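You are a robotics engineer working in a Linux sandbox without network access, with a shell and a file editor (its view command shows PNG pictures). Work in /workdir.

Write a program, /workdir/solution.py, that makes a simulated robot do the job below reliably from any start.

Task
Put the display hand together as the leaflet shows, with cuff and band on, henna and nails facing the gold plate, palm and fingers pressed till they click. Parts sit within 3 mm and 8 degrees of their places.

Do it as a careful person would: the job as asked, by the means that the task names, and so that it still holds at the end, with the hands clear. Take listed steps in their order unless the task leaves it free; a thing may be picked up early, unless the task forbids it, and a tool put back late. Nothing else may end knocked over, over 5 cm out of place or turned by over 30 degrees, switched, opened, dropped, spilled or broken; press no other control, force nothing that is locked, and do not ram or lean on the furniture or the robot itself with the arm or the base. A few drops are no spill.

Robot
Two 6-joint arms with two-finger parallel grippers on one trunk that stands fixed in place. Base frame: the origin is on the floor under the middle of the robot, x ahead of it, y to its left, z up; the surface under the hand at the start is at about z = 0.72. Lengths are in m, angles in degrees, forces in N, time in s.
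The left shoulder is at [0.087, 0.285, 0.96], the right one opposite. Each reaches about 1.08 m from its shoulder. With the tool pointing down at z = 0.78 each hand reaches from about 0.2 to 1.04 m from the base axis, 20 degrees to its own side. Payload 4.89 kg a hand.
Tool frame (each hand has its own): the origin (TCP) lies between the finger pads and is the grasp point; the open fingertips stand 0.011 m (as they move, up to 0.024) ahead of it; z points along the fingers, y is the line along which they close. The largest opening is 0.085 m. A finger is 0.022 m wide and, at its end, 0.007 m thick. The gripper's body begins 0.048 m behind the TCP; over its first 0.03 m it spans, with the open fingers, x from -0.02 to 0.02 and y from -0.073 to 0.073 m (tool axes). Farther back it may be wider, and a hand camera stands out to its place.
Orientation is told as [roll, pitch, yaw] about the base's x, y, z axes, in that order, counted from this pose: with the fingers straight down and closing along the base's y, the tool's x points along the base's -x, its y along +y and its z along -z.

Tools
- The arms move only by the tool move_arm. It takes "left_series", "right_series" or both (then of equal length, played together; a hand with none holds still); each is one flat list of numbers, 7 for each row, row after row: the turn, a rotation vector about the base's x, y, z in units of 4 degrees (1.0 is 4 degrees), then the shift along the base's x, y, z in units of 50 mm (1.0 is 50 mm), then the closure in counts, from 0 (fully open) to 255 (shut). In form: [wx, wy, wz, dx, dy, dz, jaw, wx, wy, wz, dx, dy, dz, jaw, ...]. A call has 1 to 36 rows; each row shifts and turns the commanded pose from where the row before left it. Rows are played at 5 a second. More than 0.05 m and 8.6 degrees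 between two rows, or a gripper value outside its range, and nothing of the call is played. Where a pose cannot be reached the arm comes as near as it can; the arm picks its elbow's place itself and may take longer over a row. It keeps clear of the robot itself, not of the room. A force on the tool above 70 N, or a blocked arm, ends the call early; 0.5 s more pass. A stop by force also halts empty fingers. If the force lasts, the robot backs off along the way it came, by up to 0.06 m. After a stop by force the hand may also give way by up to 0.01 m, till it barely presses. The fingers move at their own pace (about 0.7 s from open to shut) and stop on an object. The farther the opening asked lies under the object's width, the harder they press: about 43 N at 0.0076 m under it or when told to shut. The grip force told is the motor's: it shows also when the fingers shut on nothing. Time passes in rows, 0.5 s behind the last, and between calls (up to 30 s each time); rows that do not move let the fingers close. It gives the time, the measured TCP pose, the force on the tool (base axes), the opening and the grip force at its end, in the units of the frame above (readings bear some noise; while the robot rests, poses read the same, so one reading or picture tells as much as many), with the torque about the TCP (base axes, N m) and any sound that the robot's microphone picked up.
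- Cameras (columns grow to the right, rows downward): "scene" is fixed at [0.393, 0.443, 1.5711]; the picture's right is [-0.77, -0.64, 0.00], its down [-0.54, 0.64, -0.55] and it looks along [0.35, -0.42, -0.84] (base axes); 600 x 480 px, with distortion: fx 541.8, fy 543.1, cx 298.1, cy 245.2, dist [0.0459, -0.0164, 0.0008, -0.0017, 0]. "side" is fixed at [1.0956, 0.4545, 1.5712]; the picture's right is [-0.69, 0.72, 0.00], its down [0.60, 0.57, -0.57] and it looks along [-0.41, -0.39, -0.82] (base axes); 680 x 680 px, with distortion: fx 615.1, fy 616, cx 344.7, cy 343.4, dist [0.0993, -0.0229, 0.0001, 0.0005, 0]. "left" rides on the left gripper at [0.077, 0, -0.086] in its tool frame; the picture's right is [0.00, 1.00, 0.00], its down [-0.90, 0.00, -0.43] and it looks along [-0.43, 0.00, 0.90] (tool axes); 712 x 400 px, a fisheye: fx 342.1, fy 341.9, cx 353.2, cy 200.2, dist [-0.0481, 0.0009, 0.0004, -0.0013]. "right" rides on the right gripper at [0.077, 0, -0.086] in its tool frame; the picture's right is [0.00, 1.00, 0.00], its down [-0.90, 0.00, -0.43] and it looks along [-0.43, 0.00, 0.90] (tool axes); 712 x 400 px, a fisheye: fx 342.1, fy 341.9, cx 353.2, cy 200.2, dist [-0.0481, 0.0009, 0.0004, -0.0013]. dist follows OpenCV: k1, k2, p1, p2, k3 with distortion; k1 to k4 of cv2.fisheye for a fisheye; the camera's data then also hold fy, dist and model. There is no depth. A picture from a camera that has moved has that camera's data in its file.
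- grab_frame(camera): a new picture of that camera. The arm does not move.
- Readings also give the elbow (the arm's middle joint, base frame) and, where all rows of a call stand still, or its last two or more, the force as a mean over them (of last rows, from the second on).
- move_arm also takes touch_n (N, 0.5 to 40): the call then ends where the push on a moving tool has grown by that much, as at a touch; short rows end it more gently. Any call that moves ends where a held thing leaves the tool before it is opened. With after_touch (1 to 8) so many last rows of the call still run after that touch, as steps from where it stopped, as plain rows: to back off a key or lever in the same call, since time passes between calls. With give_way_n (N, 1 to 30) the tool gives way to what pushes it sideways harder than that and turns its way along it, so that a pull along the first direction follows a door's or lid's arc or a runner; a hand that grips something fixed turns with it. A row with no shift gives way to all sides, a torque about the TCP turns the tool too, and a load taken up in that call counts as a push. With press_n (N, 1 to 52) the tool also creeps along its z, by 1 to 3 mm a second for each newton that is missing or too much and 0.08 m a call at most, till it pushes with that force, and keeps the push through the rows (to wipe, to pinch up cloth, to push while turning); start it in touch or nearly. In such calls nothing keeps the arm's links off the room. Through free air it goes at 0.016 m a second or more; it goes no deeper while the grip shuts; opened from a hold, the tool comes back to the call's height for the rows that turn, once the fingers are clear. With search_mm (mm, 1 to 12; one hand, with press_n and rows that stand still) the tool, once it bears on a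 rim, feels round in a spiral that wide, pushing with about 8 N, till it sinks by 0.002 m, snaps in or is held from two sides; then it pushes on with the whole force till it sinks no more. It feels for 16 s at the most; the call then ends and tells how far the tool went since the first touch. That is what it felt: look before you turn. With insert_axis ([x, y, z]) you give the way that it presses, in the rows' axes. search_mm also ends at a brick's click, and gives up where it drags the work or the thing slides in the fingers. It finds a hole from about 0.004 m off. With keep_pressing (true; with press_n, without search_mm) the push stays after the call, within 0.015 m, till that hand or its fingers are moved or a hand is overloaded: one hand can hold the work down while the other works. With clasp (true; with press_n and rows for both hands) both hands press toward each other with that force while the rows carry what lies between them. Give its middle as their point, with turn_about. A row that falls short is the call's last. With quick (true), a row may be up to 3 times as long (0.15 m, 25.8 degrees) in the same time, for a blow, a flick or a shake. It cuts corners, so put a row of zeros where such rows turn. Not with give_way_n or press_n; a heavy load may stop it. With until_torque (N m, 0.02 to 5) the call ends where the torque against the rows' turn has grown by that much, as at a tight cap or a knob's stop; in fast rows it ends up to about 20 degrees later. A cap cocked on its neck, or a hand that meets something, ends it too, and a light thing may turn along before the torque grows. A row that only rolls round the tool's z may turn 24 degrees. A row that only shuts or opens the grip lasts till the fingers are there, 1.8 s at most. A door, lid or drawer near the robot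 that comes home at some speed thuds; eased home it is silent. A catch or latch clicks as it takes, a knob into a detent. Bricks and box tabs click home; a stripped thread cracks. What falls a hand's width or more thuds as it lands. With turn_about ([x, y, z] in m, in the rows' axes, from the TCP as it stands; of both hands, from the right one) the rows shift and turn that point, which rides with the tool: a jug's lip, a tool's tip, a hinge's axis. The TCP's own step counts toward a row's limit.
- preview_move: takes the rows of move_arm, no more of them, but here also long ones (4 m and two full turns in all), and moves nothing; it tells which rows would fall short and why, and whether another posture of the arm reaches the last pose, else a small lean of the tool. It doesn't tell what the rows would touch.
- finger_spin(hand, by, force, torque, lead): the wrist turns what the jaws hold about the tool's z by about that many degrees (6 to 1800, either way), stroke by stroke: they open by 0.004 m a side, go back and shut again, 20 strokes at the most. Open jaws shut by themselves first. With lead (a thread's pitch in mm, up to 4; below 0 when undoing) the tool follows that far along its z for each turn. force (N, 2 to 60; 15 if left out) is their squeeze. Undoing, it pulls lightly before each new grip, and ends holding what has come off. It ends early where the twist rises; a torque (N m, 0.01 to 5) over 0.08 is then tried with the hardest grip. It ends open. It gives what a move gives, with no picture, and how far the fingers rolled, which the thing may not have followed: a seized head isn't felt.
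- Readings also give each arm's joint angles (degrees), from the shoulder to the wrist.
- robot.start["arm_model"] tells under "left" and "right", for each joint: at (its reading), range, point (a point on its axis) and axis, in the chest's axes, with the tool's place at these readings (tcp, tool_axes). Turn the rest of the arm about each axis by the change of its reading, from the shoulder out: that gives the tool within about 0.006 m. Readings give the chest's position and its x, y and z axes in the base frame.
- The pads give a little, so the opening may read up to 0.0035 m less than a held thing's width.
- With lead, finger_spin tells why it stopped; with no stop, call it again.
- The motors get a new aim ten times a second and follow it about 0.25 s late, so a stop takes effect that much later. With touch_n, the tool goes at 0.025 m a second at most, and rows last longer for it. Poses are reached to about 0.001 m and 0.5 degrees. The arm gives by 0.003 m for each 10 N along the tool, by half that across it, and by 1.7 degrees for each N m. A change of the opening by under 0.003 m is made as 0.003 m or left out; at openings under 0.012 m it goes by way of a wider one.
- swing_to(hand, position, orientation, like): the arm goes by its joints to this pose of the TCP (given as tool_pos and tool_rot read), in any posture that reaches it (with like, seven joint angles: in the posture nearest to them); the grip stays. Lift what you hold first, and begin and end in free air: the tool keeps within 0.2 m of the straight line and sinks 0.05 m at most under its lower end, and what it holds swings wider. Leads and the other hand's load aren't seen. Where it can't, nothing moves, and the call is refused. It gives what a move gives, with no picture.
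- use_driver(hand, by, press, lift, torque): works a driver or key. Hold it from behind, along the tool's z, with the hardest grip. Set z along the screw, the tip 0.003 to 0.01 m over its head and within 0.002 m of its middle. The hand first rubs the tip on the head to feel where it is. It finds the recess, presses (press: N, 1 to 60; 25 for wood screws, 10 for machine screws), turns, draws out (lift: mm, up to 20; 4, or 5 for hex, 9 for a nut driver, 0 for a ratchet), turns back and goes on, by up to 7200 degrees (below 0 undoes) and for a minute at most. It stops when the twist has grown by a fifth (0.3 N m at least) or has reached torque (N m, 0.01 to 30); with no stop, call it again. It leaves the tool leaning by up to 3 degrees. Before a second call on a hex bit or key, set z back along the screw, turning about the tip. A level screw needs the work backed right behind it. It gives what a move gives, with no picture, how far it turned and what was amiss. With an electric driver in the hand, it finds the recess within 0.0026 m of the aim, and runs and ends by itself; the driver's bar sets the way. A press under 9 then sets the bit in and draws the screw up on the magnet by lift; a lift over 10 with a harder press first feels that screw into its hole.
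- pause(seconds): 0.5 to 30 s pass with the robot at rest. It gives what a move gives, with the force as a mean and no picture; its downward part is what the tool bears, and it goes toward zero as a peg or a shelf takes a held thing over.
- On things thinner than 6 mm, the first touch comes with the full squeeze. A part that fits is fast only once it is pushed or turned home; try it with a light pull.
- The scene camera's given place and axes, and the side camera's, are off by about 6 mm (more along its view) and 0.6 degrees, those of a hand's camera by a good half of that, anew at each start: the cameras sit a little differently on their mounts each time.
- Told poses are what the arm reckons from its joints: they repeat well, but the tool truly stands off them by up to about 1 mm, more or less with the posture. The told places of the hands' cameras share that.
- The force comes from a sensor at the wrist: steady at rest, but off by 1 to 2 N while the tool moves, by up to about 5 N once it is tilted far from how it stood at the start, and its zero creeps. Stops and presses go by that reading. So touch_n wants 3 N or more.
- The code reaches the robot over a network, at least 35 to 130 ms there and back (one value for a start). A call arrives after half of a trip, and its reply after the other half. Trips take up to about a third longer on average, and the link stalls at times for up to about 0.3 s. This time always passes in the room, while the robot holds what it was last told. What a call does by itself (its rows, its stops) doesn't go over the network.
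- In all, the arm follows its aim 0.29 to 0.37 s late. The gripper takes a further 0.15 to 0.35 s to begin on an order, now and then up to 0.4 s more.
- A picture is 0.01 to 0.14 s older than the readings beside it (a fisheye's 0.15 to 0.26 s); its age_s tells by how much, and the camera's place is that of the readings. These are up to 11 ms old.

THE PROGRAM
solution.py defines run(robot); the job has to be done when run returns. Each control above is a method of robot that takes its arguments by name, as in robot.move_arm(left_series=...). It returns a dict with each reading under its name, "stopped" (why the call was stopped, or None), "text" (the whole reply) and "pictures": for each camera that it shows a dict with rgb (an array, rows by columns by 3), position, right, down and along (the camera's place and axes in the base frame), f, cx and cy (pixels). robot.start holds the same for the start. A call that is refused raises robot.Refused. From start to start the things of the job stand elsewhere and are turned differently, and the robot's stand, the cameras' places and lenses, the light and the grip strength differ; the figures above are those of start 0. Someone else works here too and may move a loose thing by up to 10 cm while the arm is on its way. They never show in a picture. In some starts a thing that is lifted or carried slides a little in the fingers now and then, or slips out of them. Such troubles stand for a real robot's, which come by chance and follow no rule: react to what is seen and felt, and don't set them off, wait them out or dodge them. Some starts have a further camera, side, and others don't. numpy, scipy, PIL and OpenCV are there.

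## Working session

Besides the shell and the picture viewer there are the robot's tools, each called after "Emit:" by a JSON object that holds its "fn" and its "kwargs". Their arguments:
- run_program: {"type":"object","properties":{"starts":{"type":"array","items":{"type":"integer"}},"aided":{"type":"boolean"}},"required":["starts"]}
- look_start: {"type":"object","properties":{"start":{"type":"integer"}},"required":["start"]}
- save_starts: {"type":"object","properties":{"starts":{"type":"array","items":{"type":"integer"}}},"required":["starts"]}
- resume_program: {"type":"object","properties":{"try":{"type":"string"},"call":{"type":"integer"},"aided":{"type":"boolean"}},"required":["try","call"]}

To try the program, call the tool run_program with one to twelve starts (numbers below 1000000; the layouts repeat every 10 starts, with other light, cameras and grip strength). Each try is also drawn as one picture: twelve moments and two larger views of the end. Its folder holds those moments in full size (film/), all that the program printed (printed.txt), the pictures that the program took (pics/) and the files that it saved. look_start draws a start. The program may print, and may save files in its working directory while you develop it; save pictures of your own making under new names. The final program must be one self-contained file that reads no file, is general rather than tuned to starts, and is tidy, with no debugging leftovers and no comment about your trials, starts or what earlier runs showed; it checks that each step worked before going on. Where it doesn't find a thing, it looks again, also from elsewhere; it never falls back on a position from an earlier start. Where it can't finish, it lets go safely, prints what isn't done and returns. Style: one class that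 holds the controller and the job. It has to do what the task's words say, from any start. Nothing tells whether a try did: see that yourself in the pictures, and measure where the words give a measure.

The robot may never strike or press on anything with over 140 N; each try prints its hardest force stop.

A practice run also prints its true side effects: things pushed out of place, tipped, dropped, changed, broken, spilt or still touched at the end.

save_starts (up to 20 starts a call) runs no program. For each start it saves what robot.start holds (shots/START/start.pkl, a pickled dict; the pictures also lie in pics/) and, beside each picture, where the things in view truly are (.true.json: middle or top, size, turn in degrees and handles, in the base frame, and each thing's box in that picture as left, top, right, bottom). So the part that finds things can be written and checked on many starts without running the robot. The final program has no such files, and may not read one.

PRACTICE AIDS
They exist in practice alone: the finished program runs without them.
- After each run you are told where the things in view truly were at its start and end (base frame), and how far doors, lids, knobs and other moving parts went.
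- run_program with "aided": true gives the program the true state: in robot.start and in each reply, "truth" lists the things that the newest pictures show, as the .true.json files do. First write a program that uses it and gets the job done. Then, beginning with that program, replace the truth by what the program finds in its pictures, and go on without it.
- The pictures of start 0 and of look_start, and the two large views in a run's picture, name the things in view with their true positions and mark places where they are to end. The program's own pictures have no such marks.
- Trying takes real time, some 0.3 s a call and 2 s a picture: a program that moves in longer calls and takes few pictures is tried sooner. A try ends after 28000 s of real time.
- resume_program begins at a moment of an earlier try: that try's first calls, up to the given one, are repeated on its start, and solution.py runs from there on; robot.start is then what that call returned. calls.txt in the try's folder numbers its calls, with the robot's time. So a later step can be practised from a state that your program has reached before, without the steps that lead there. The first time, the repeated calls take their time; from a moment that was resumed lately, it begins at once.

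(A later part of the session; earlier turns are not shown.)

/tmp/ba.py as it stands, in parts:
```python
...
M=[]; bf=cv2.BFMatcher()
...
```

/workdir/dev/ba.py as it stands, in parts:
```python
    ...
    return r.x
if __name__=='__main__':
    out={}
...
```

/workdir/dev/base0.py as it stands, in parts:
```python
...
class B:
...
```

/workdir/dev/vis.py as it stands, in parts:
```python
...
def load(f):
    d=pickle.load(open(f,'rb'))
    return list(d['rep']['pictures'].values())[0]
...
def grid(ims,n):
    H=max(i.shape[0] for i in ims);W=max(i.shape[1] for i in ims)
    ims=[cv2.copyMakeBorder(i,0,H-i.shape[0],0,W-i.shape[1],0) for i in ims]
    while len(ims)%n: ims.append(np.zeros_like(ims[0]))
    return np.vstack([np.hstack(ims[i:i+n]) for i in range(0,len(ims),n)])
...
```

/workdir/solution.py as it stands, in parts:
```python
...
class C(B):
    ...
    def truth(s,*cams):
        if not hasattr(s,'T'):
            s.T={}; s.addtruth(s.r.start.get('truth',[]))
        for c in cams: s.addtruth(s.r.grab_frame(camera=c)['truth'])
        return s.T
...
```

View /workdir/w/a.png

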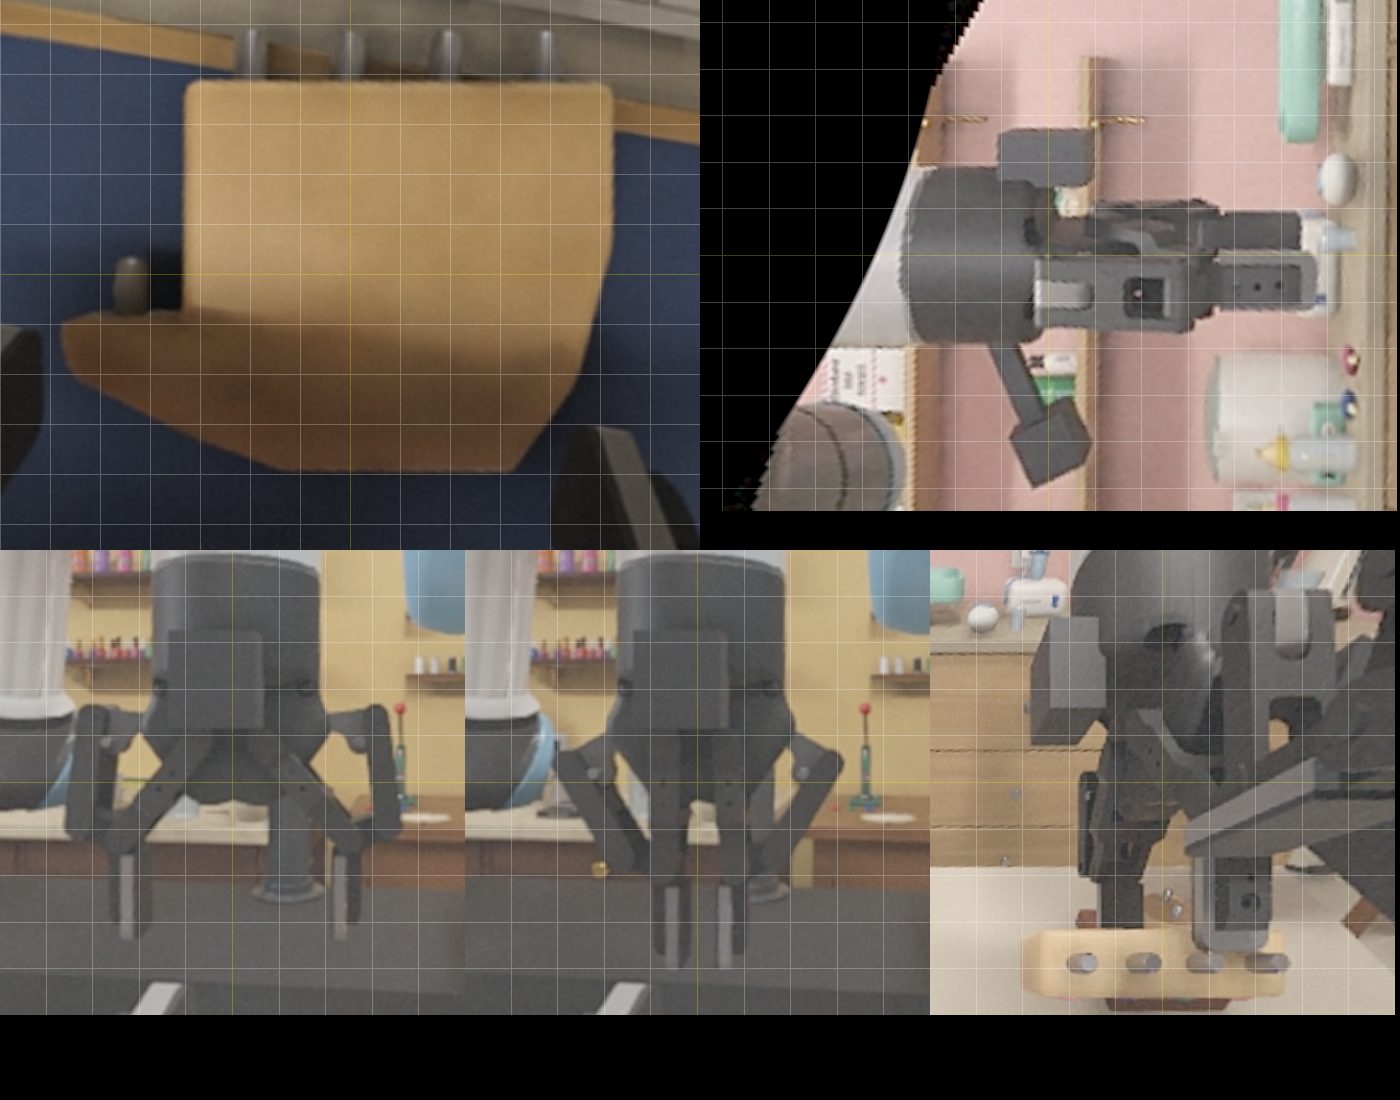

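```bash
cd /workdir; mkdir -p src
cat > src/a_head.py <<'E'
"""Puts the display hand together: cuff, palm, thumb, four fingers, band.

The left arm fetches the parts and lends its camera as a second view; the right arm fits them from above.
Poses are 4 x 4 matrices in metres. In a part's own frame z is up, -y faces the gold plate, and the thumb is at -x.
"""
from itertools import combinations, product
from types import SimpleNamespace as Record

import cv2
import numpy as np
from numpy.linalg import inv, norm
from scipy.optimize import least_squares
from scipy.spatial import cKDTree
from scipy.spatial.transform import Rotation

MM = 0.001
X, Y, Z = np.eye(3)
HANDS = ("left", "right")

# The kit, in millimetres. For each finger: length, bend, heights of its two marks, seat on the palm, nail colour.
FINGERS = {
    "thumb": Record(length=60, bend=20, marks=(33.5, 44.5), seat=(-57, 32), nail=(235, 95, 35)),
    "index": Record(length=73, bend=0, marks=(38.8, 53.8), seat=(-31.5, 78), nail=(185, 25, 35)),
    "middle": Record(length=82, bend=0, marks=(42.8, 60.5), seat=(-10.5, 78), nail=(20, 140, 130)),
    "ring": Record(length=76, bend=0, marks=(40.1, 56.0), seat=(10.5, 78), nail=(110, 35, 140)),
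    "little": Record(length=61, bend=0, marks=(33.4, 44.8), seat=(31.5, 78), nail=(230, 110, 170)),
}
PALM_OUTLINE = [(23, 0), (36, 18), (43, 48), (43, 78), (-43, 78), (-43, 32), (-68, 32), (-67, 20.5), (-42, 7), (-23, 0)]
BARE, WOOD, MARK, METAL, LIT = range(5)


def unit(v):
    v = np.asarray(v, float)
    return v / (norm(v, axis=-1, keepdims=True) + 1e-12)


def frame(origin, z, x):
    """The pose at origin whose z axis is z and whose x axis comes nearest to x."""
    z = unit(z)
    y = unit(np.cross(z, x))
    pose = np.eye(4)
    pose[:3] = np.column_stack([np.cross(y, z), y, z, origin])
    return pose


def shift(by):
    pose = np.eye(4)
    pose[:3, 3] = by
    return pose


def turn(degrees, about=(0, 0, 0)):
    """The turn by a rotation vector, given in degrees, about a point."""
    pose = np.eye(4)
    pose[:3, :3] = Rotation.from_rotvec(degrees, degrees=True).as_matrix()
    pose[:3, 3] = about - pose[:3, :3] @ about
    return pose


def turn_between(a, b):
    return Rotation.from_matrix(b[:3, :3] @ a[:3, :3].T).as_rotvec(degrees=True)


def apply(pose, points):
    return np.asarray(points) @ pose[:3, :3].T + pose[:3, 3]


def heading(azimuth, dip=0):
    azimuth, dip = np.radians([azimuth, dip])
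    return np.array([np.cos(azimuth) * np.cos(dip), np.sin(azimuth) * np.cos(dip), -np.sin(dip)])


class DisplayHand:
    """The controller and the job."""

E
cat > src/c_shapes.py <<'E'
    # ---- Shapes: each is a list of solids, and a solid is a stack of rings (mm) with a finish between each two ----

    @staticmethod
    def lathe(profile, finish=WOOD, at=(0, 0, 0), sides=24):
        angles = np.arange(sides) * 2 * np.pi / sides
        rings = [np.column_stack([r * np.cos(angles), r * np.sin(angles), np.full(sides, z)]) for r, z in profile]
        return np.array(rings) + at, finish

    @staticmethod
    def slab(outline, low, high, bevel=0.0, finish=WOOD):
        """A prism over an anticlockwise outline, with its edges rounded by bevel."""
        corners = np.array(outline, float)
        sides = unit(np.roll(corners, -1, 0) - corners)
        inward = sides[:, ::-1] * [-1, 1]
        before = np.roll(inward, 1, 0)
        mitre = (inward + before) / (1 + np.sum(inward * before, 1, keepdims=True))
        steps = [(1, 0), (0.3, 0.3), (0, 1)] if bevel else [(0, 0)]
        levels = [(corners + a * bevel * mitre, low + b * bevel) for a, b in steps]
        levels += [(corners + a * bevel * mitre, high - b * bevel) for a, b in steps[::-1]]
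        middle = np.broadcast_to(corners.mean(0), corners.shape)
        levels = [(middle, low), *levels, (middle, high)]
        return np.array([np.column_stack([ring, np.full(len(ring), z)]) for ring, z in levels]), finish

    @classmethod
    def block(cls, low, high, bevel=0.0, finish=BARE):
        outline = [(low[0], low[1]), (high[0], low[1]), (high[0], high[1]), (low[0], high[1])]
        return cls.slab(outline, low[2], high[2], bevel, finish)

    @staticmethod
    def mesh(solids):
        """Triangles, points on the surface, and points along the edges with the faces on either side."""
        triangles, skin, edges = [], [], []
        for rings, finish in solids:
            here = rings * MM
            ahead = np.roll(here, -1, 1)
            a, b, c, d = here[:-1], ahead[:-1], ahead[1:], here[1:]
            triangles += [np.stack(three, 2).reshape(-1, 3, 3) for three in ((a, b, c), (a, c, d))]
            finish = np.broadcast_to(np.reshape(finish, (-1, 1, 1)), (*a.shape[:2], 1))
            face = np.concatenate([unit(np.cross(c - a, d - b)), finish], 2)
            edges.append(np.concatenate([a, d, np.roll(face, 1, 1), face], 2).reshape(-1, 14))
            edges.append(np.concatenate([b[1:], a[1:], face[:-1], face[1:]], 2).reshape(-1, 14))
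            for p, q, r, s in zip(*(corner.reshape(-1, 3) for corner in (a, b, c, d))):
                u = np.linspace(0, 1, int(max(norm(q - p), norm(r - s)) / (3 * MM)) + 2)[:, None, None]
                v = np.linspace(0, 1, int(max(norm(s - p), norm(r - q)) / (3 * MM)) + 2)[:, None]
                skin.append(((p + u * (q - p)) * (1 - v) + (s + u * (r - s)) * v).reshape(-1, 3))
        triangles, skin, edges = np.vstack(triangles), np.vstack(skin), np.vstack(edges)
        area = norm(np.cross(triangles[:, 1] - triangles[:, 0], triangles[:, 2] - triangles[:, 0]), axis=1)
        counts = np.ceil(norm(edges[:, 3:6] - edges[:, :3], axis=1) / (2 * MM)).astype(int)
        share = np.concatenate([(np.arange(n) + 0.5) / max(n, 1) for n in counts])[:, None]
        edges = np.repeat(edges, counts, 0)
        way = edges[:, 3:6] - edges[:, :3]
        low, high = skin.min(0), skin.max(0)
        return Record(triangles=triangles[area > 1e-10], low=low, high=high, middle=(low + high) / 2,
                      skin=skin[np.unique(np.round(skin / (3 * MM)), axis=0, return_index=True)[1]],
                      points=edges[:, :3] + share * way, tangents=unit(way),
                      lengths=norm(way, axis=1) / np.repeat(counts, counts),
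                      normals=np.stack([edges[:, 6:9], edges[:, 10:13]], 1), finishes=edges[:, [9, 13]])

    def finger_solids(self, finger):
        neck = finger.length - 7.2
        heights = [16] + [mark + side for mark in finger.marks for side in (-0.7, 0.7)]
        shaft = [(np.interp(z, [16, neck], [8, 7.2]), z) for z in heights]
        dome = [(7.2 * np.cos(a), neck + 7.2 * np.sin(a)) for a in np.linspace(0, np.pi / 2, 6)]
        rings, _ = self.lathe([(0, 0), (9.2, 0), (9.2, 16), *shaft, *dome])
        rings[4:] = apply(turn(-finger.bend * Y, 16 * Z), rings[4:])
        return [(rings, [WOOD] * 4 + [MARK, WOOD, MARK] + [WOOD] * 6)]

    def kit(self):
        def pin(radius, x, z):
            profile = [(radius + 0.3, 0.05), (radius, 0.05), (radius, 10.5), (radius - 0.8, 12), (0, 12)]
            return self.lathe(profile, [WOOD, METAL, METAL, METAL], (x, 0, z), 16)

        def hoop(inner, outer, height, sides):
            mid = (inner + outer) / 2
            profile = [(mid, 0), (outer, 0), (outer, height), (inner, height), (inner, 0), (mid, 0)]
            return [self.lathe(profile, [WOOD, WOOD, LIT, WOOD, WOOD], sides=sides)]

        body, _ = self.slab(PALM_OUTLINE, -12, 12, bevel=2.5)
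        body[[0, -1], :, 1] = 24
        solids = {name: self.finger_solids(finger) for name, finger in FINGERS.items()}
        solids["palm"] = [(apply(turn(90 * X), body), WOOD)] + [pin(3, *finger.seat) for finger in FINGERS.values()]
        solids["stand"] = [self.block((-60, -50, 0), (60, 50, 20), 2, WOOD), pin(3.5, -12, 66), pin(3.5, 12, 66),
                           self.lathe([(24, 20.05), (23.3, 20.05), (23.3, 66), (0, 66)], [MARK, WOOD, LIT], sides=48)]
        solids["cuff"] = hoop(26.5, 30.3, 16, 48)
        solids["band"] = hoop(8.6, 11, 8, 24)
        solids["peg"] = [self.lathe([(0, 0), (3, 0), (3, 11), (2, 12), (0, 12)], sides=16)]
        return {name: self.mesh(parts) for name, parts in solids.items()}

    @staticmethod
    def tip(width):
        """How far the fingertips stand ahead of the TCP at an opening."""
        return np.sqrt(0.057 ** 2 - (width / 2 - 0.0063) ** 2) - 0.033

    def gripper_boxes(self, width):
        """Boxes (low and high corner, tool frame) that hold the gripper; the first two are its pads."""
        gap, tip = width / 2 / MM, self.tip(width) / MM
        jaw = [[(-11, gap, tip - 37.5), (11, gap + 7.5, tip)],
               [(-8, gap + 7, tip - 38), (8, gap + 14, tip - 5)],
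               [(-19.5, gap + 1, tip - 58), (19.5, gap + 31, tip - 38)],
               [(-19.5, min(gap, 8), -96), (19.5, 63 + gap / 4, tip - 58)]]
        boxes = [np.sort(np.multiply(box, [1, side, 1]), 0) for box in jaw for side in (1, -1)]
        boxes += [[(-25, -40, -80), (25, 40, -48)], [(-38, -38, -200), (38, 38, -80)],
                  [(-56, -19, -123), (-30, 19, -79)], [(38, -10, -128), (66, 10, -102)],
                  [(62, -20, -119), (101, 20, -87)]]
        return np.array(boxes, float) * MM

E
cat > src/d_vision.py <<'E'
    # ---- Measuring in pictures ----

    @staticmethod
    def project(view, points):
        x, y, z = np.moveaxis(apply(inv(view.pose), points), -1, 0)
        radius = np.hypot(x, y) + 1e-12
        angle = np.arctan2(radius, z)
        scale = angle * np.polyval([*view.dist[::-1], 1], angle ** 2) / radius
        return np.stack([x * scale, y * scale], -1) * view.focal + view.centre

    @staticmethod
    def rays(view, pixels):
        """Unit rays through pixels, in the camera's axes."""
        flat = (pixels - view.centre) / view.focal
        angle = radius = norm(flat, axis=-1, keepdims=True) + 1e-12
        for _ in range(8):
            angle = radius / np.polyval([*view.dist[::-1], 1], angle ** 2)
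        return np.concatenate([flat * np.sin(angle) / radius, np.cos(angle)], -1)

    @staticmethod
    def colours(view, pixels):
        return cv2.remap(view.image, pixels.astype(np.float32), None, cv2.INTER_LINEAR)

    @staticmethod
    def warmth(colours):
        """Red against blue, which shade hardly changes: high for wood and gold, low for felt."""
        return np.log((colours[..., 0] + 6) / (colours[..., 2] + 6))

    @staticmethod
    def framed(view, pixels, border=4):
        inside = (pixels > border) & (pixels < np.array(view.image.shape[1::-1]) - border - 1)
        return inside.all(-1) & (norm(pixels - view.centre, axis=-1) < view.focal[0] - border)

    @staticmethod
    def hidden(eye, points, triangles, slack=0.7 * MM):
        """Which points lie behind one of the triangles, seen from the eye."""
        sight = points - eye
        sight = (sight - slack * unit(sight)).astype(np.float32)
        a, b, c = np.moveaxis(triangles - eye, 1, 0)
        walls = np.stack([np.cross(b, c), np.cross(c, a), np.cross(a, b)])
        volume = np.sum(a * walls[0], 1)
        facing = volume < -1e-14
        weights = (walls[:, facing] / volume[facing, None]).astype(np.float32) @ sight.T
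        return ((weights.min(0) > 0) & (weights.sum(0) > 1)).any(0)

    def outline(self, view, shape, pose, screens):
        """The edge points that a view shows, their pixels, the way across them and the finishes on that way."""
        eye = view.pose[:3, 3]
        front = np.einsum("nij,nj->ni", shape.normals, apply(inv(pose), eye) - shape.points) > 0
        convex = np.sum(np.cross(shape.normals[:, 0], shape.normals[:, 1]) * shape.tangents, 1) > 0
        drawn = front.all(1) & (shape.finishes[:, 0] != shape.finishes[:, 1])
        chosen = np.flatnonzero(drawn | ((front[:, 0] != front[:, 1]) & convex))
        points = apply(pose, shape.points[chosen])
        pixels = self.project(view, points)
        along = self.project(view, points + MM * shape.tangents[chosen] @ pose[:3, :3].T) - pixels
        finishes = np.where(front[chosen], shape.finishes[chosen], -1)
        seen = self.framed(view, pixels) & ~self.hidden(eye, points, np.vstack([apply(pose, shape.triangles), screens]))
        spans = np.minimum(norm(along, axis=1) * shape.lengths[chosen] / MM / 4, 1)
        return points[seen], pixels[seen], (unit(along)[:, ::-1] * [-1, 1])[seen], finishes[seen], spans[seen]

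    def edges_across(self, view, pixels, across, finishes, reach):
        """The offsets (pixels) of the picture's edges on the way across each edge point, and how well they suit it."""
        steps = np.arange(-reach - 1.5, reach + 1.6, 0.5)
        colours = self.colours(view, pixels[:, None] + steps[:, None] * across[:, None])
        red, green, blue = np.moveaxis(colours[:, 2:] - colours[:, :-2], -1, 0)
        light = (red + green + blue) / 3
        strength = np.sqrt(0.4 * light ** 2 + (red - blue) ** 2 + (green - (red + blue) / 2) ** 2)
        before, peak, after = strength[:, :-2], strength[:, 1:-1], strength[:, 2:]
        offsets = steps[2:-2] + np.clip(0.25 * (before - after) / (before - 2 * peak + after - 1e-6), -0.5, 0.5)
        warming = (self.warmth(colours[:, 4:]) - self.warmth(colours[:, :-4]))
        warm = np.isin(finishes, (WOOD, LIT, MARK)).astype(float)
        shade = np.select([finishes == MARK, finishes == LIT], [-1.0, 1.0]) * warm.all(1, keepdims=True)
        suits = np.clip(1 + 12 * (np.diff(warm) * warming - 0.06), 0.2, 1) ** np.abs(np.diff(warm))
        suits *= np.diff(shade) * light[:, 1:-1] >= 0
        contrast = suits * peak / (colours[:, 2:-2].mean(-1) + 25) * ((peak >= before) & (peak > after))
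        merit = contrast ** 2 / (contrast ** 2 + 0.04 ** 2) * np.sqrt(contrast / (contrast.max(1, keepdims=True) + 1e-9))
        return offsets, merit

    def fit(self, shape, guess, views, slack=(5, 5, 5, 8, 8, 8), reaches=(9, 5, 3), screens=(), focus=None):
        """Moves a shape till its edges lie on the pictures' edges. Returns its pose and the share of edges found.

        slack is how far (mm, degrees; base axes) the guess may be off; edges near the focus count the most.
        """
        pose, share = guess, 0.0
        prior = np.diag(1 / np.square(slack, dtype=float))
        for reach in reaches:
            middle = apply(pose, shape.middle)
            found = []
            for view in views:
                points, pixels, across, finishes, spans = self.outline(view, shape, pose, np.vstack([view.screens, *screens]))
                if len(points) < 5:
                    continue
                slope = np.column_stack([np.sum((self.project(view, points + 0.1 * MM * axis) - pixels) * across, 1) * 10
                                         for axis in (X, Y, Z)])
                slope = np.hstack([slope, np.radians(np.cross((points - middle) / MM, slope))])
                if focus is not None:
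                    spans = spans / (1 + (norm(points - focus, axis=1) / 0.02) ** 2)
                found.append((slope, spans, *self.edges_across(view, pixels, across, finishes, reach)))
            if not found:
                return guess, 0.0
            slope, spans, offsets, merit = map(np.concatenate, zip(*found))
            gone = np.concatenate([(middle - apply(guess, shape.middle)) / MM, turn_between(guess, pose)])
            step = np.zeros(6)
            for spread in np.geomspace(0.6 * reach, max(0.15 * reach, 0.7), 7):
                belief = merit * np.exp(-0.5 * ((offsets - (slope @ step)[:, None]) / spread) ** 2)
                total = belief.sum(1) + 1e-9
                weighted = slope.T * (spans * total / (total + 0.25))
                step = np.linalg.solve(weighted @ slope + prior, weighted @ (np.sum(belief * offsets, 1) / total) - prior @ gone)
            pose = shift(step[:3] * MM) @ turn(step[3:], middle) @ pose
            match = merit * np.exp(-0.5 * (offsets - (slope @ step)[:, None]) ** 2)
            share = np.average(match.max(1), weights=spans)
        return pose, share

E
cat > build.sh <<'E'
#!/bin/bash
# build.sh [extra files]: concatenates the sources into dev/sol.py; with -s also into solution.py
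cd /workdir; cat src/[a-y]_*.py > dev/sol.py; [ -f src/z_run.py ] && cat src/z_run.py >> dev/sol.py
if [ "$1" = "-s" ]; then shift; cat dev/sol.py "$@" > solution.py; fi
E
chmod +x build.sh; ./build.sh
cat > dev/dv.py <<'E'
import sys,glob,pickle,json,time; sys.path.insert(0,'/workdir/dev')
from sol import *
from vis import grid
np.set_printoptions(precision=2,suppress=True,linewidth=200)
D=DisplayHand.__new__(DisplayHand); D.shapes=D.kit()
cal=pickle.load(open('/workdir/dev/cal.pkl','rb'))
def toolpose(r,h):
    T=shift(r[h+'_tool_pos']); T[:3,:3]=Rotation.from_euler('xyz',r[h+'_tool_rot'],degrees=True).as_matrix()@np.diag([-1.,1,-1]); return T
CUBE=D.mesh([D.block((0,0,0),(1,1,1))]).triangles/MM
def boxtris(b,m=0): return ((b[:,0]-m)[:,None,None]+CUBE*(b[:,1]-b[:,0]+2*m)[:,None,None]).reshape(-1,3,3)
def key(t): return t['name'].split()[1] if t['name'].startswith('wooden') else t['name'].split()[-1]
def oldview(f,s=None):
    d=pickle.load(open(f,'rb')); h,c=list(d['rep']['pictures'].items())[0]
    T=shift(c['position']); T[:3,:3]=Rotation.from_matrix(np.stack([c['right'],c['down'],c['along']],1)).as_matrix(); told=T
    if s is not None: x=cal[s,h]; T=T@shift(x[:3]*MM)@turn(x[3:])
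    scr=np.vstack([apply(toolpose(d['last'],g),boxtris(D.gripper_boxes(d['last'][g+'_gripper_width'])[:-1],MM)) for g in HANDS])
    return Record(hand=h,pose=T,told=told,tool=toolpose(d['last'],h),width=d['last'][h+'_gripper_width'],image=cv2.GaussianBlur(c['rgb'].astype(np.float32),(0,0),0.6),focal=np.array([c['f'],c['fy']]),centre=np.array([c['cx'],c['cy']]),dist=np.array(c['dist']),screens=scr,truth={key(t):t for t in d['rep'].get('truth',[])},last=d['last'])
def draw(view,items,size=350,screens=(),centre=None,half=None):
    out=[D.outline(view,sh,T,np.vstack([view.screens,*screens])) for sh,T in items]
    px=D.project(view,np.vstack([apply(T,sh.skin) for sh,T in items])); c=(px.min(0)+px.max(0))/2; hw=(px.max(0)-px.min(0)).max()/2+12
    if centre is not None: c=D.project(view,centre); hw=half
    k=size/(2*hw); M=np.array([[k,0,size/2-k*c[0]],[0,k,size/2-k*c[1]]])
    im=cv2.warpAffine(view.image[...,::-1].clip(0,255).astype(np.uint8),M,(size,size),flags=cv2.INTER_CUBIC)
    for o,col in zip(out,[(0,255,0),(255,255,0),(255,0,255)]*5):
        for p in o[1]@M[:,:2].T+M[:,2]: cv2.circle(im,tuple((p*16).round().astype(int).tolist()),10,col,-1,cv2.LINE_AA,4)
    return im
def truthpose(n,t,roll=0):
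    sh=D.shapes[n]; R=turn(t['yaw']*Z)
    if n=='palm' and t['tilt']>45: R=R@turn(90*X)
    elif t['tilt']>45: R=turn(roll*Z)@turn(92*X)
    return shift(t['centre'])@R@shift(-sh.middle)
E
cat > dev/t1.py <<'E'
from dv import *
out={}
for s in (0,1,3):
  for n in ['stand','cuff','band','palm','ring','little','thumb','middle','index']:
    V=[oldview(f,s) for f in sorted(glob.glob(f'/workdir/runs/012_start{s}/left_{n}_*.pkl'))]; V=[v for v in V if n in v.truth]
    if not V: continue
    t=V[len(V)//2].truth[n]; V=[v for v in V if v.truth[n]['centre']==t['centre']]; sh=D.shapes[n]; t0=time.time()
    G=[truthpose(n,t,r) for r in (range(0,360,15) if n in FINGERS and t['tilt']>45 else [0])]
    T=max((D.fit(sh,g,V[-1:],slack=(3,3,1,2,2,10),reaches=(9,4)) for g in G),key=lambda r:r[1])[0]; t0=time.time()
    T,q=D.fit(sh,T,V); out[s,n]=(T,V)
    print(s,n,len(V),(apply(T,sh.middle)-t['centre'])/MM,round(q,2),'tilt',np.degrees(np.arccos(T[2,2])).round(1),t['tilt'],'yaw',np.degrees(np.arctan2(T[1,0],T[0,0])).round(1),t['yaw'],round(time.time()-t0,2))
pickle.dump(out,open('/tmp/fits.pkl','wb'))
cv2.imwrite('/workdir/w/a.png',grid([draw(out[s,n][1][k],[(D.shapes[n],out[s,n][0])]) for s,n,k in [(0,'stand',1),(1,'stand',0),(0,'cuff',1),(0,'band',0),(0,'palm',1),(1,'palm',0),(0,'thumb',1),(1,'thumb',-1),(0,'middle',1),(0,'index',-1),(1,'ring',-1),(1,'little',-1)]],4))
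E
cd dev; python t1.py
```

```text
0 stand 5 [-0.32 -0.67 -1.59] 0.58 tilt 0.7 0 yaw -175.9 -176.0 0.04
0 cuff 4 [-0.76 -0.55 -0.92] 0.6 tilt 1.5 0 yaw -156.3 -157.0 0.02
0 band 2 [ 0.12 -0.77 -0.94] 0.68 tilt 2.6 0 yaw -178.6 179.0 0.01
0 palm 4 [-0.34 -0.61  0.23] 0.64 tilt 89.9 90 yaw -9.9 -10.0 0.02
0 ring 4 [-2.88  0.56  1.06] 0.69 tilt 92.6 92 yaw 77.3 73.0 0.02
0 little 4 [ 0.27 -0.34 -0.04] 0.8 tilt 92.1 93 yaw -163.9 22.0 0.02
0 thumb 7 [-1.21  1.25 -0.21] 0.68 tilt 95.0 89 yaw 35.6 34.0 0.03
0 middle 6 [-0.38  0.23 -1.59] 0.63 tilt 0.2 0 yaw 96.6 100.0 0.02
0 index 7 [-1.92 -0.05  0.38] 0.65 tilt 91.5 92 yaw 94.0 99.0 0.03
1 stand 5 [ 0.24 -0.43 -1.76] 0.55 tilt 0.7 0 yaw -8.8 -9.0 0.04
1 cuff 3 [ 0.03 -0.24 -1.14] 0.65 tilt 1.2 0 yaw 109.2 107.0 0.02
1 band 2 [-0.13 -0.19 -1.54] 0.65 tilt 2.2 0 yaw 179.4 180.0 0.01
1 palm 4 [-0.62  0.29 -0.19] 0.65 tilt 89.9 90 yaw -164.2 -164.0 0.03
1 ring 7 [-1.4   1.74  0.6 ] 0.68 tilt 92.0 92 yaw 24.7 20.0 0.03
1 little 7 [-0.9   0.45  0.44] 0.79 tilt 92.7 93 yaw 28.3 22.0 0.03
1 thumb 4 [ 1.53  0.08 -0.84] 0.72 tilt 99.8 89 yaw -82.1 -85.0 0.02
1 middle 6 [-0.13  0.   -2.09] 0.65 tilt 0.1 0 yaw 102.5 100.0 0.02
1 index 6 [-0.76  1.41  0.46] 0.71 tilt 92.0 92 yaw 32.4 28.0 0.03
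3 stand 5 [ 0.31 -0.41 -1.41] 0.59 tilt 0.5 0 yaw -115.2 -115.0 0.04
3 cuff 2 [-0.39 -1.89 -3.62] 0.82 tilt 0.9 0 yaw 0.4 -1.0 0.01
3 band 2 [-0.04 -0.41 -0.46] 0.63 tilt 3.9 0 yaw -178.2 180.0 0.01
3 palm 2 [ 0.3  -0.12 -0.03] 0.77 tilt 89.7 90 yaw 116.4 116.0 0.01
3 ring 5 [-0.15  1.6   1.45] 0.72 tilt 92.7 92 yaw 4.1 0.0 0.02
3 little 6 [-0.42 -0.68  0.54] 0.67 tilt 90.7 91 yaw 155.8 152.0 0.03
3 thumb 4 [ 0.29 -1.73 -0.47] 0.71 tilt 99.1 89 yaw 179.6 177.0 0.02
3 middle 6 [ 0.08 -0.02 -1.86] 0.63 tilt 0.1 0 yaw 94.5 100.0 0.02
3 index 6 [ 1.14 -1.82  0.77] 0.7 tilt 91.9 92 yaw -144.3 40.0 0.02
```

View /workdir/w/a.png

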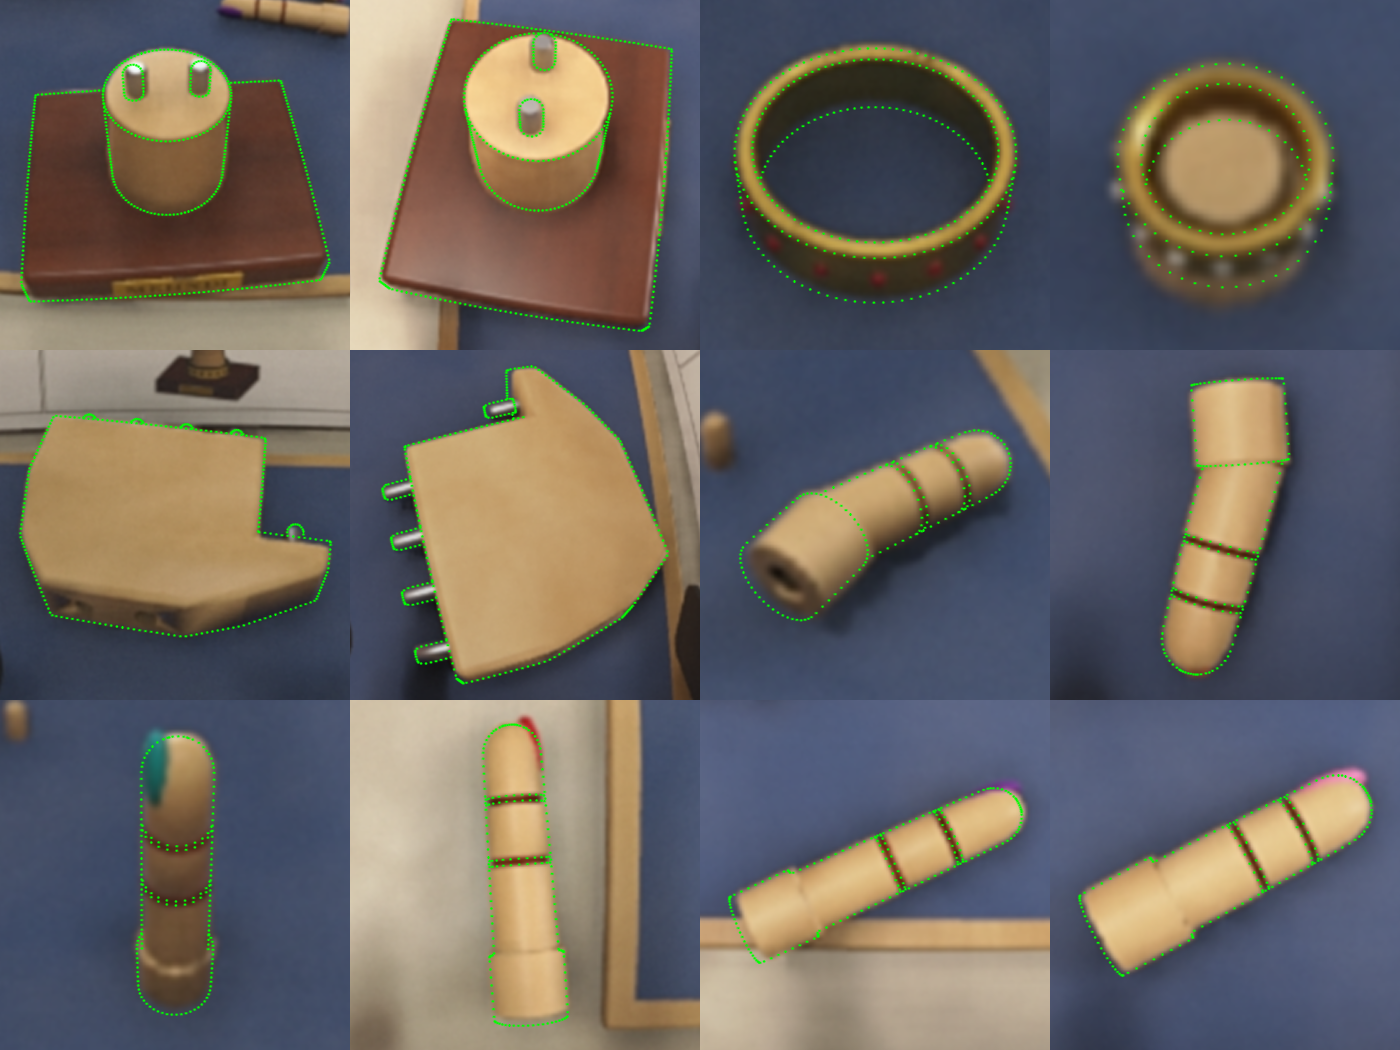

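```bash
cd /workdir/dev; cat > t2.py <<'E'
from dv import *
F=pickle.load(open('/tmp/fits.pkl','rb'))
def finger(p):
    L,m1,m2,ch,cr,r0,r1,dh,mw,bend,bz,bx=p
    neck=L-dh; hs=[ch]+[m+s for m in (m1,m2) for s in (-mw,mw)]
    shaft=[(np.interp(z,[ch,neck],[r0,r1]),z) for z in hs]
    dome=[(r1*np.cos(a),neck+dh*np.sin(a)) for a in np.linspace(0,np.pi/2,6)]; dome[-1]=(0,L)
    rings,_=D.lathe([(0,0),(cr,0),(cr,ch),*shaft,*dome])
    rings[4:]=apply(turn(-bend*Y,bz*Z),rings[4:]); rings[3:,:,0]+=bx
    return [(rings,[WOOD]*4+[MARK,WOOD,MARK]+[WOOD]*6)]
def pin(r,x,z,h): return D.lathe([(r+.3,.05),(r,.05),(r,h-1.5),(r-.8,h),(0,h)],[WOOD,METAL,METAL,METAL],(x,0,z),16)
def palm(p):
    b,x1,w,z2,H,sh,tx,tx2,z3,z4,bl,bev,pr,ph,t0,sp,off,th=p
    body,_=D.slab([(b,0),(x1,18.01),(w,z2),(w,H),(-w,H),(-w,sh),(tx,sh),(tx2,z3),(-42,z4),(bl,0)],-th,th,bevel=bev); body[[0,-1],:,1]=24
    return [(apply(turn(90*X),body),WOOD)]+[pin(pr,t0,sh,ph)]+[pin(pr,off+k*sp,H,ph) for k in(-1.5,-.5,.5,1.5)]
def stand(p):
    a,b,h,bev,r0,r1,H,px,pr,ph=p
    return [D.block((-a,-b,0),(a,b,h),bev,WOOD),pin(pr,-px,H,ph),pin(pr,px,H,ph),D.lathe([(r0+.7,h+.05),(r0,h+.05),(r1,H),(0,H)],[MARK,WOOD,LIT],sides=48)]
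def hoop(p):
    i,o,h=p; m=(i+o)/2
    return [D.lathe([(m,0),(o,0),(o,h),(i,h),(i,0),(m,0)],[WOOD,WOOD,LIT,WOOD,WOOD],sides=48 if o>20 else 24)]
def opt(n,fn,p0,sig,extra=()):
    p0=np.array(p0,float)+.0137*(np.array(sig)>.01); p=p0.copy(); sig=np.array(sig,float)
    S=[list(F[k]) for k in F if k[1]==n]+[list(e) for e in extra]
    for it in range(14):
        sh=D.mesh(fn(p)); dP=[]
        for k in range(len(p)):
            for e in (1e-5,-1e-5):
                q=p.copy(); q[k]+=e; s2=D.mesh(fn(q)) if sig[k]>.01 else sh
                if len(s2.points)==len(sh.points): break
            dP.append((s2.points-sh.points)/e/MM if len(s2.points)==len(sh.points) else 0*sh.points)
        dP=np.array(dP); tree=cKDTree(sh.points); H=np.diag(1/sig**2); g=-H@(p-p0); qs=[]
        for st in S:
            st[0],q=D.fit(sh,st[0],st[1],reaches=(5,3)); T=st[0]; qs.append(q); J=[];W=[];r=[]
            for v in st[1]:
                P,px,ac,fi,sp=D.outline(v,sh,T,v.screens)
                if len(P)<5: continue
                off,me=D.edges_across(v,px,ac,fi,5); idx=tree.query(apply(inv(T),P))[1]
                sl=np.column_stack([np.sum((D.project(v,P+.1*MM*a)-px)*ac,1)*10 for a in (X,Y,Z)])
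                J.append(np.hstack([sl,np.radians(np.cross((P-T[:3,3])/MM,sl)),np.einsum('nj,knj->nk',sl@T[:3,:3],dP[:,idx])]))
                be=me*np.exp(-.5*(off/(2.5 if it<7 else 1.2))**2); to=be.sum(1)+1e-9; W.append(sp*to/(to+.25)); r.append((be*off).sum(1)/to)
            J=np.vstack(J);W=np.concatenate(W);r=np.concatenate(r); A=J.T*W@J; b=J.T*W@r; K=A[6:,:6]@inv(A[:6,:6]+np.eye(6)*.05)
            H+=A[6:,6:]-K@A[:6,6:]; g+=b[6:]-K@b[:6]
        p+=np.linalg.solve(H,g)
    print(n,p,np.array(qs),np.array([(apply(st[0],sh.middle)-st[1][0].truth[n]['centre'])/MM for st in S]).round(1).tolist())
if __name__=='__main__':
  for n,f in FINGERS.items():
    t=n=='thumb'
    opt(n,finger,[f.length,f.marks[0]-1,f.marks[1]-1,16,9.2,8,7.2,7.2,.7,f.bend,16,0],[2]*9+[3*t+1e-4,1e-4,t+1e-4])
  opt('palm',palm,[23,36,43,48,78,31,-68,-67,20.5,7,-23,2.5,3,12,-57,21,0,12],[2]*18)
  opt('stand',stand,[60,50,20,2,24,23.3,66,12,3.5,12],[2]*10)
  opt('cuff',hoop,[26.5,30.3,16],[2]*3); opt('band',hoop,[8.6,11,8],[2]*3)
E
time python t2.py
```

```text
thumb [58.63 31.71 42.67 15.55  9.2   8.33  6.83  9.02  0.77 20.09 16.    0.04] [0.84 0.88 0.87] [[-0.6, 0.6, 0.1], [0.7, -0.1, -0.3], [0.2, -0.9, 0.0]]
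index [71.71 37.09 51.68 15.44  9.19  7.98  6.84  5.81  0.99  0.   16.    0.  ] [0.77 0.86 0.85] [[-0.8, 0.0, 0.6], [-0.1, 0.4, 0.5], [0.4, -0.9, 0.8]]
middle [80.36 40.58 57.48 16.86  9.09  8.39  7.07  8.62  1.82  0.   16.    0.  ] [0.73 0.74 0.73] [[-0.5, 0.2, 0.2], [-0.2, -0.0, -0.4], [0.1, -0.0, -0.1]]
ring [74.9  38.21 53.56 15.55  9.12  8.02  6.7   9.05  1.07  0.   16.    0.  ] [0.85 0.81 0.9 ] [[-1.4, 0.2, 1.1], [-0.8, 0.3, 0.6], [-0.1, 0.0, 1.2]]
little [59.73 32.56 43.99 15.64  9.15  7.99  6.94  6.94  0.81  0.   16.    0.  ] [0.84 0.86 0.74] [[0.2, -0.3, 0.4], [-0.9, 0.3, 0.7], [-0.3, -0.6, 0.8]]
palm [ 23.09  35.94  42.94  45.58  78.04  29.72 -67.5  -65.73  19.11   6.9  -22.93   2.46   1.92  12.2  -54.9   20.76   1.17  11.56] [0.75 0.74 0.83] [[-0.3, -0.7, 0.5], [-0.7, 0.4, 0.3], [0.4, 0.0, 0.4]]
stand [59.21 49.33 17.5   0.63 24.2  22.38 63.88 11.34  3.41 12.86] [0.71 0.69 0.72] [[-0.5, -0.4, 1.2], [-0.2, -0.2, 0.9], [0.1, -0.2, 1.3]]
cuff [26.24 29.78 14.94] [0.73 0.8  0.84] [[-0.9, -0.5, 0.1], [-0.1, -0.1, -0.3], [0.4, -0.6, -0.3]]
band [ 8.36 10.5  11.87] [0.68 0.64 0.65] [[0.7, -0.7, -2.2], [0.6, 0.0, -2.8], [0.7, -0.3, -1.8]]
real	0m24.916s
user	0m29.391s
sys	0m0.340s
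```

```bash
cd /workdir/dev; cat > t3.py <<'E'
from dv import *
ims=[]
for s in (0,1,3):
  for h in HANDS:
    o=[]
    for f in sorted(glob.glob(f'/workdir/runs/012_start{s}/tips_{h}_*.pkl'))[:4]:
        v=oldview(f,s); B=D.gripper_boxes(v.width)
        sh=D.mesh([D.block(*b/MM) for b in B[:2]]); v.screens=apply(v.tool,boxtris(B[2:-1],0.5*MM))
        T,q=D.fit(sh,v.tool,[v],slack=(3,3,3,.01,.01,.01),reaches=(7,4,3))
        o.append(f'{v.width} {(inv(v.tool)@T)[:3,3]/MM} {q:.2f}')
        if s==0: ims.append(draw(v,[(sh,T)],size=350,centre=apply(T,B[0].mean(0)),half=70))
    print(s,h,' | '.join(o))
cv2.imwrite('/workdir/w/a.png',(255*(grid(ims,4)/255)**.6).astype(np.uint8))
E
python t3.py
```

```text
0 left 0.0851 [-0.7   0.36 -1.57] 0.59 | 0.0851 [-0.56  0.37 -1.69] 0.58 | 0.0525 [-1.24  0.33 -1.03] 0.70 | 0.0252 [-1.55  0.44 -0.87] 0.72
0 right 0.0851 [-1.38  0.01 -0.91] 0.59 | 0.0847 [-1.28  0.02 -0.84] 0.60 | 0.0525 [-2.24  0.03 -0.03] 0.71 | 0.0252 [-2.36  0.03  0.12] 0.75
1 left 0.0851 [-0.75  0.06 -1.22] 0.55 | 0.0851 [-0.78  0.05 -1.2 ] 0.55 | 0.0525 [-1.5  -0.03 -0.82] 0.68 | 0.0251 [-1.4  -0.02 -1.22] 0.68
1 right 0.0851 [ 0.17  0.55 -2.64] 0.54 | 0.0851 [ 0.15  0.56 -3.07] 0.54 | 0.0525 [-0.72  0.45 -2.37] 0.67 | 0.0251 [-0.58  0.43 -2.82] 0.67
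3 left 0.0853 [-1.06  0.33 -1.48] 0.59 | 0.0853 [-1.11  0.32 -1.43] 0.59 | 0.0524 [-1.6   0.3  -1.13] 0.68 | 0.0252 [-1.83  0.3  -1.06] 0.71
3 right 0.0853 [ 0.41 -0.25 -2.99] 0.59 | 0.0853 [ 0.36 -0.25 -3.19] 0.59 | 0.0524 [-0.13 -0.24 -2.84] 0.68 | 0.0252 [-0.24 -0.29 -2.74] 0.71
```

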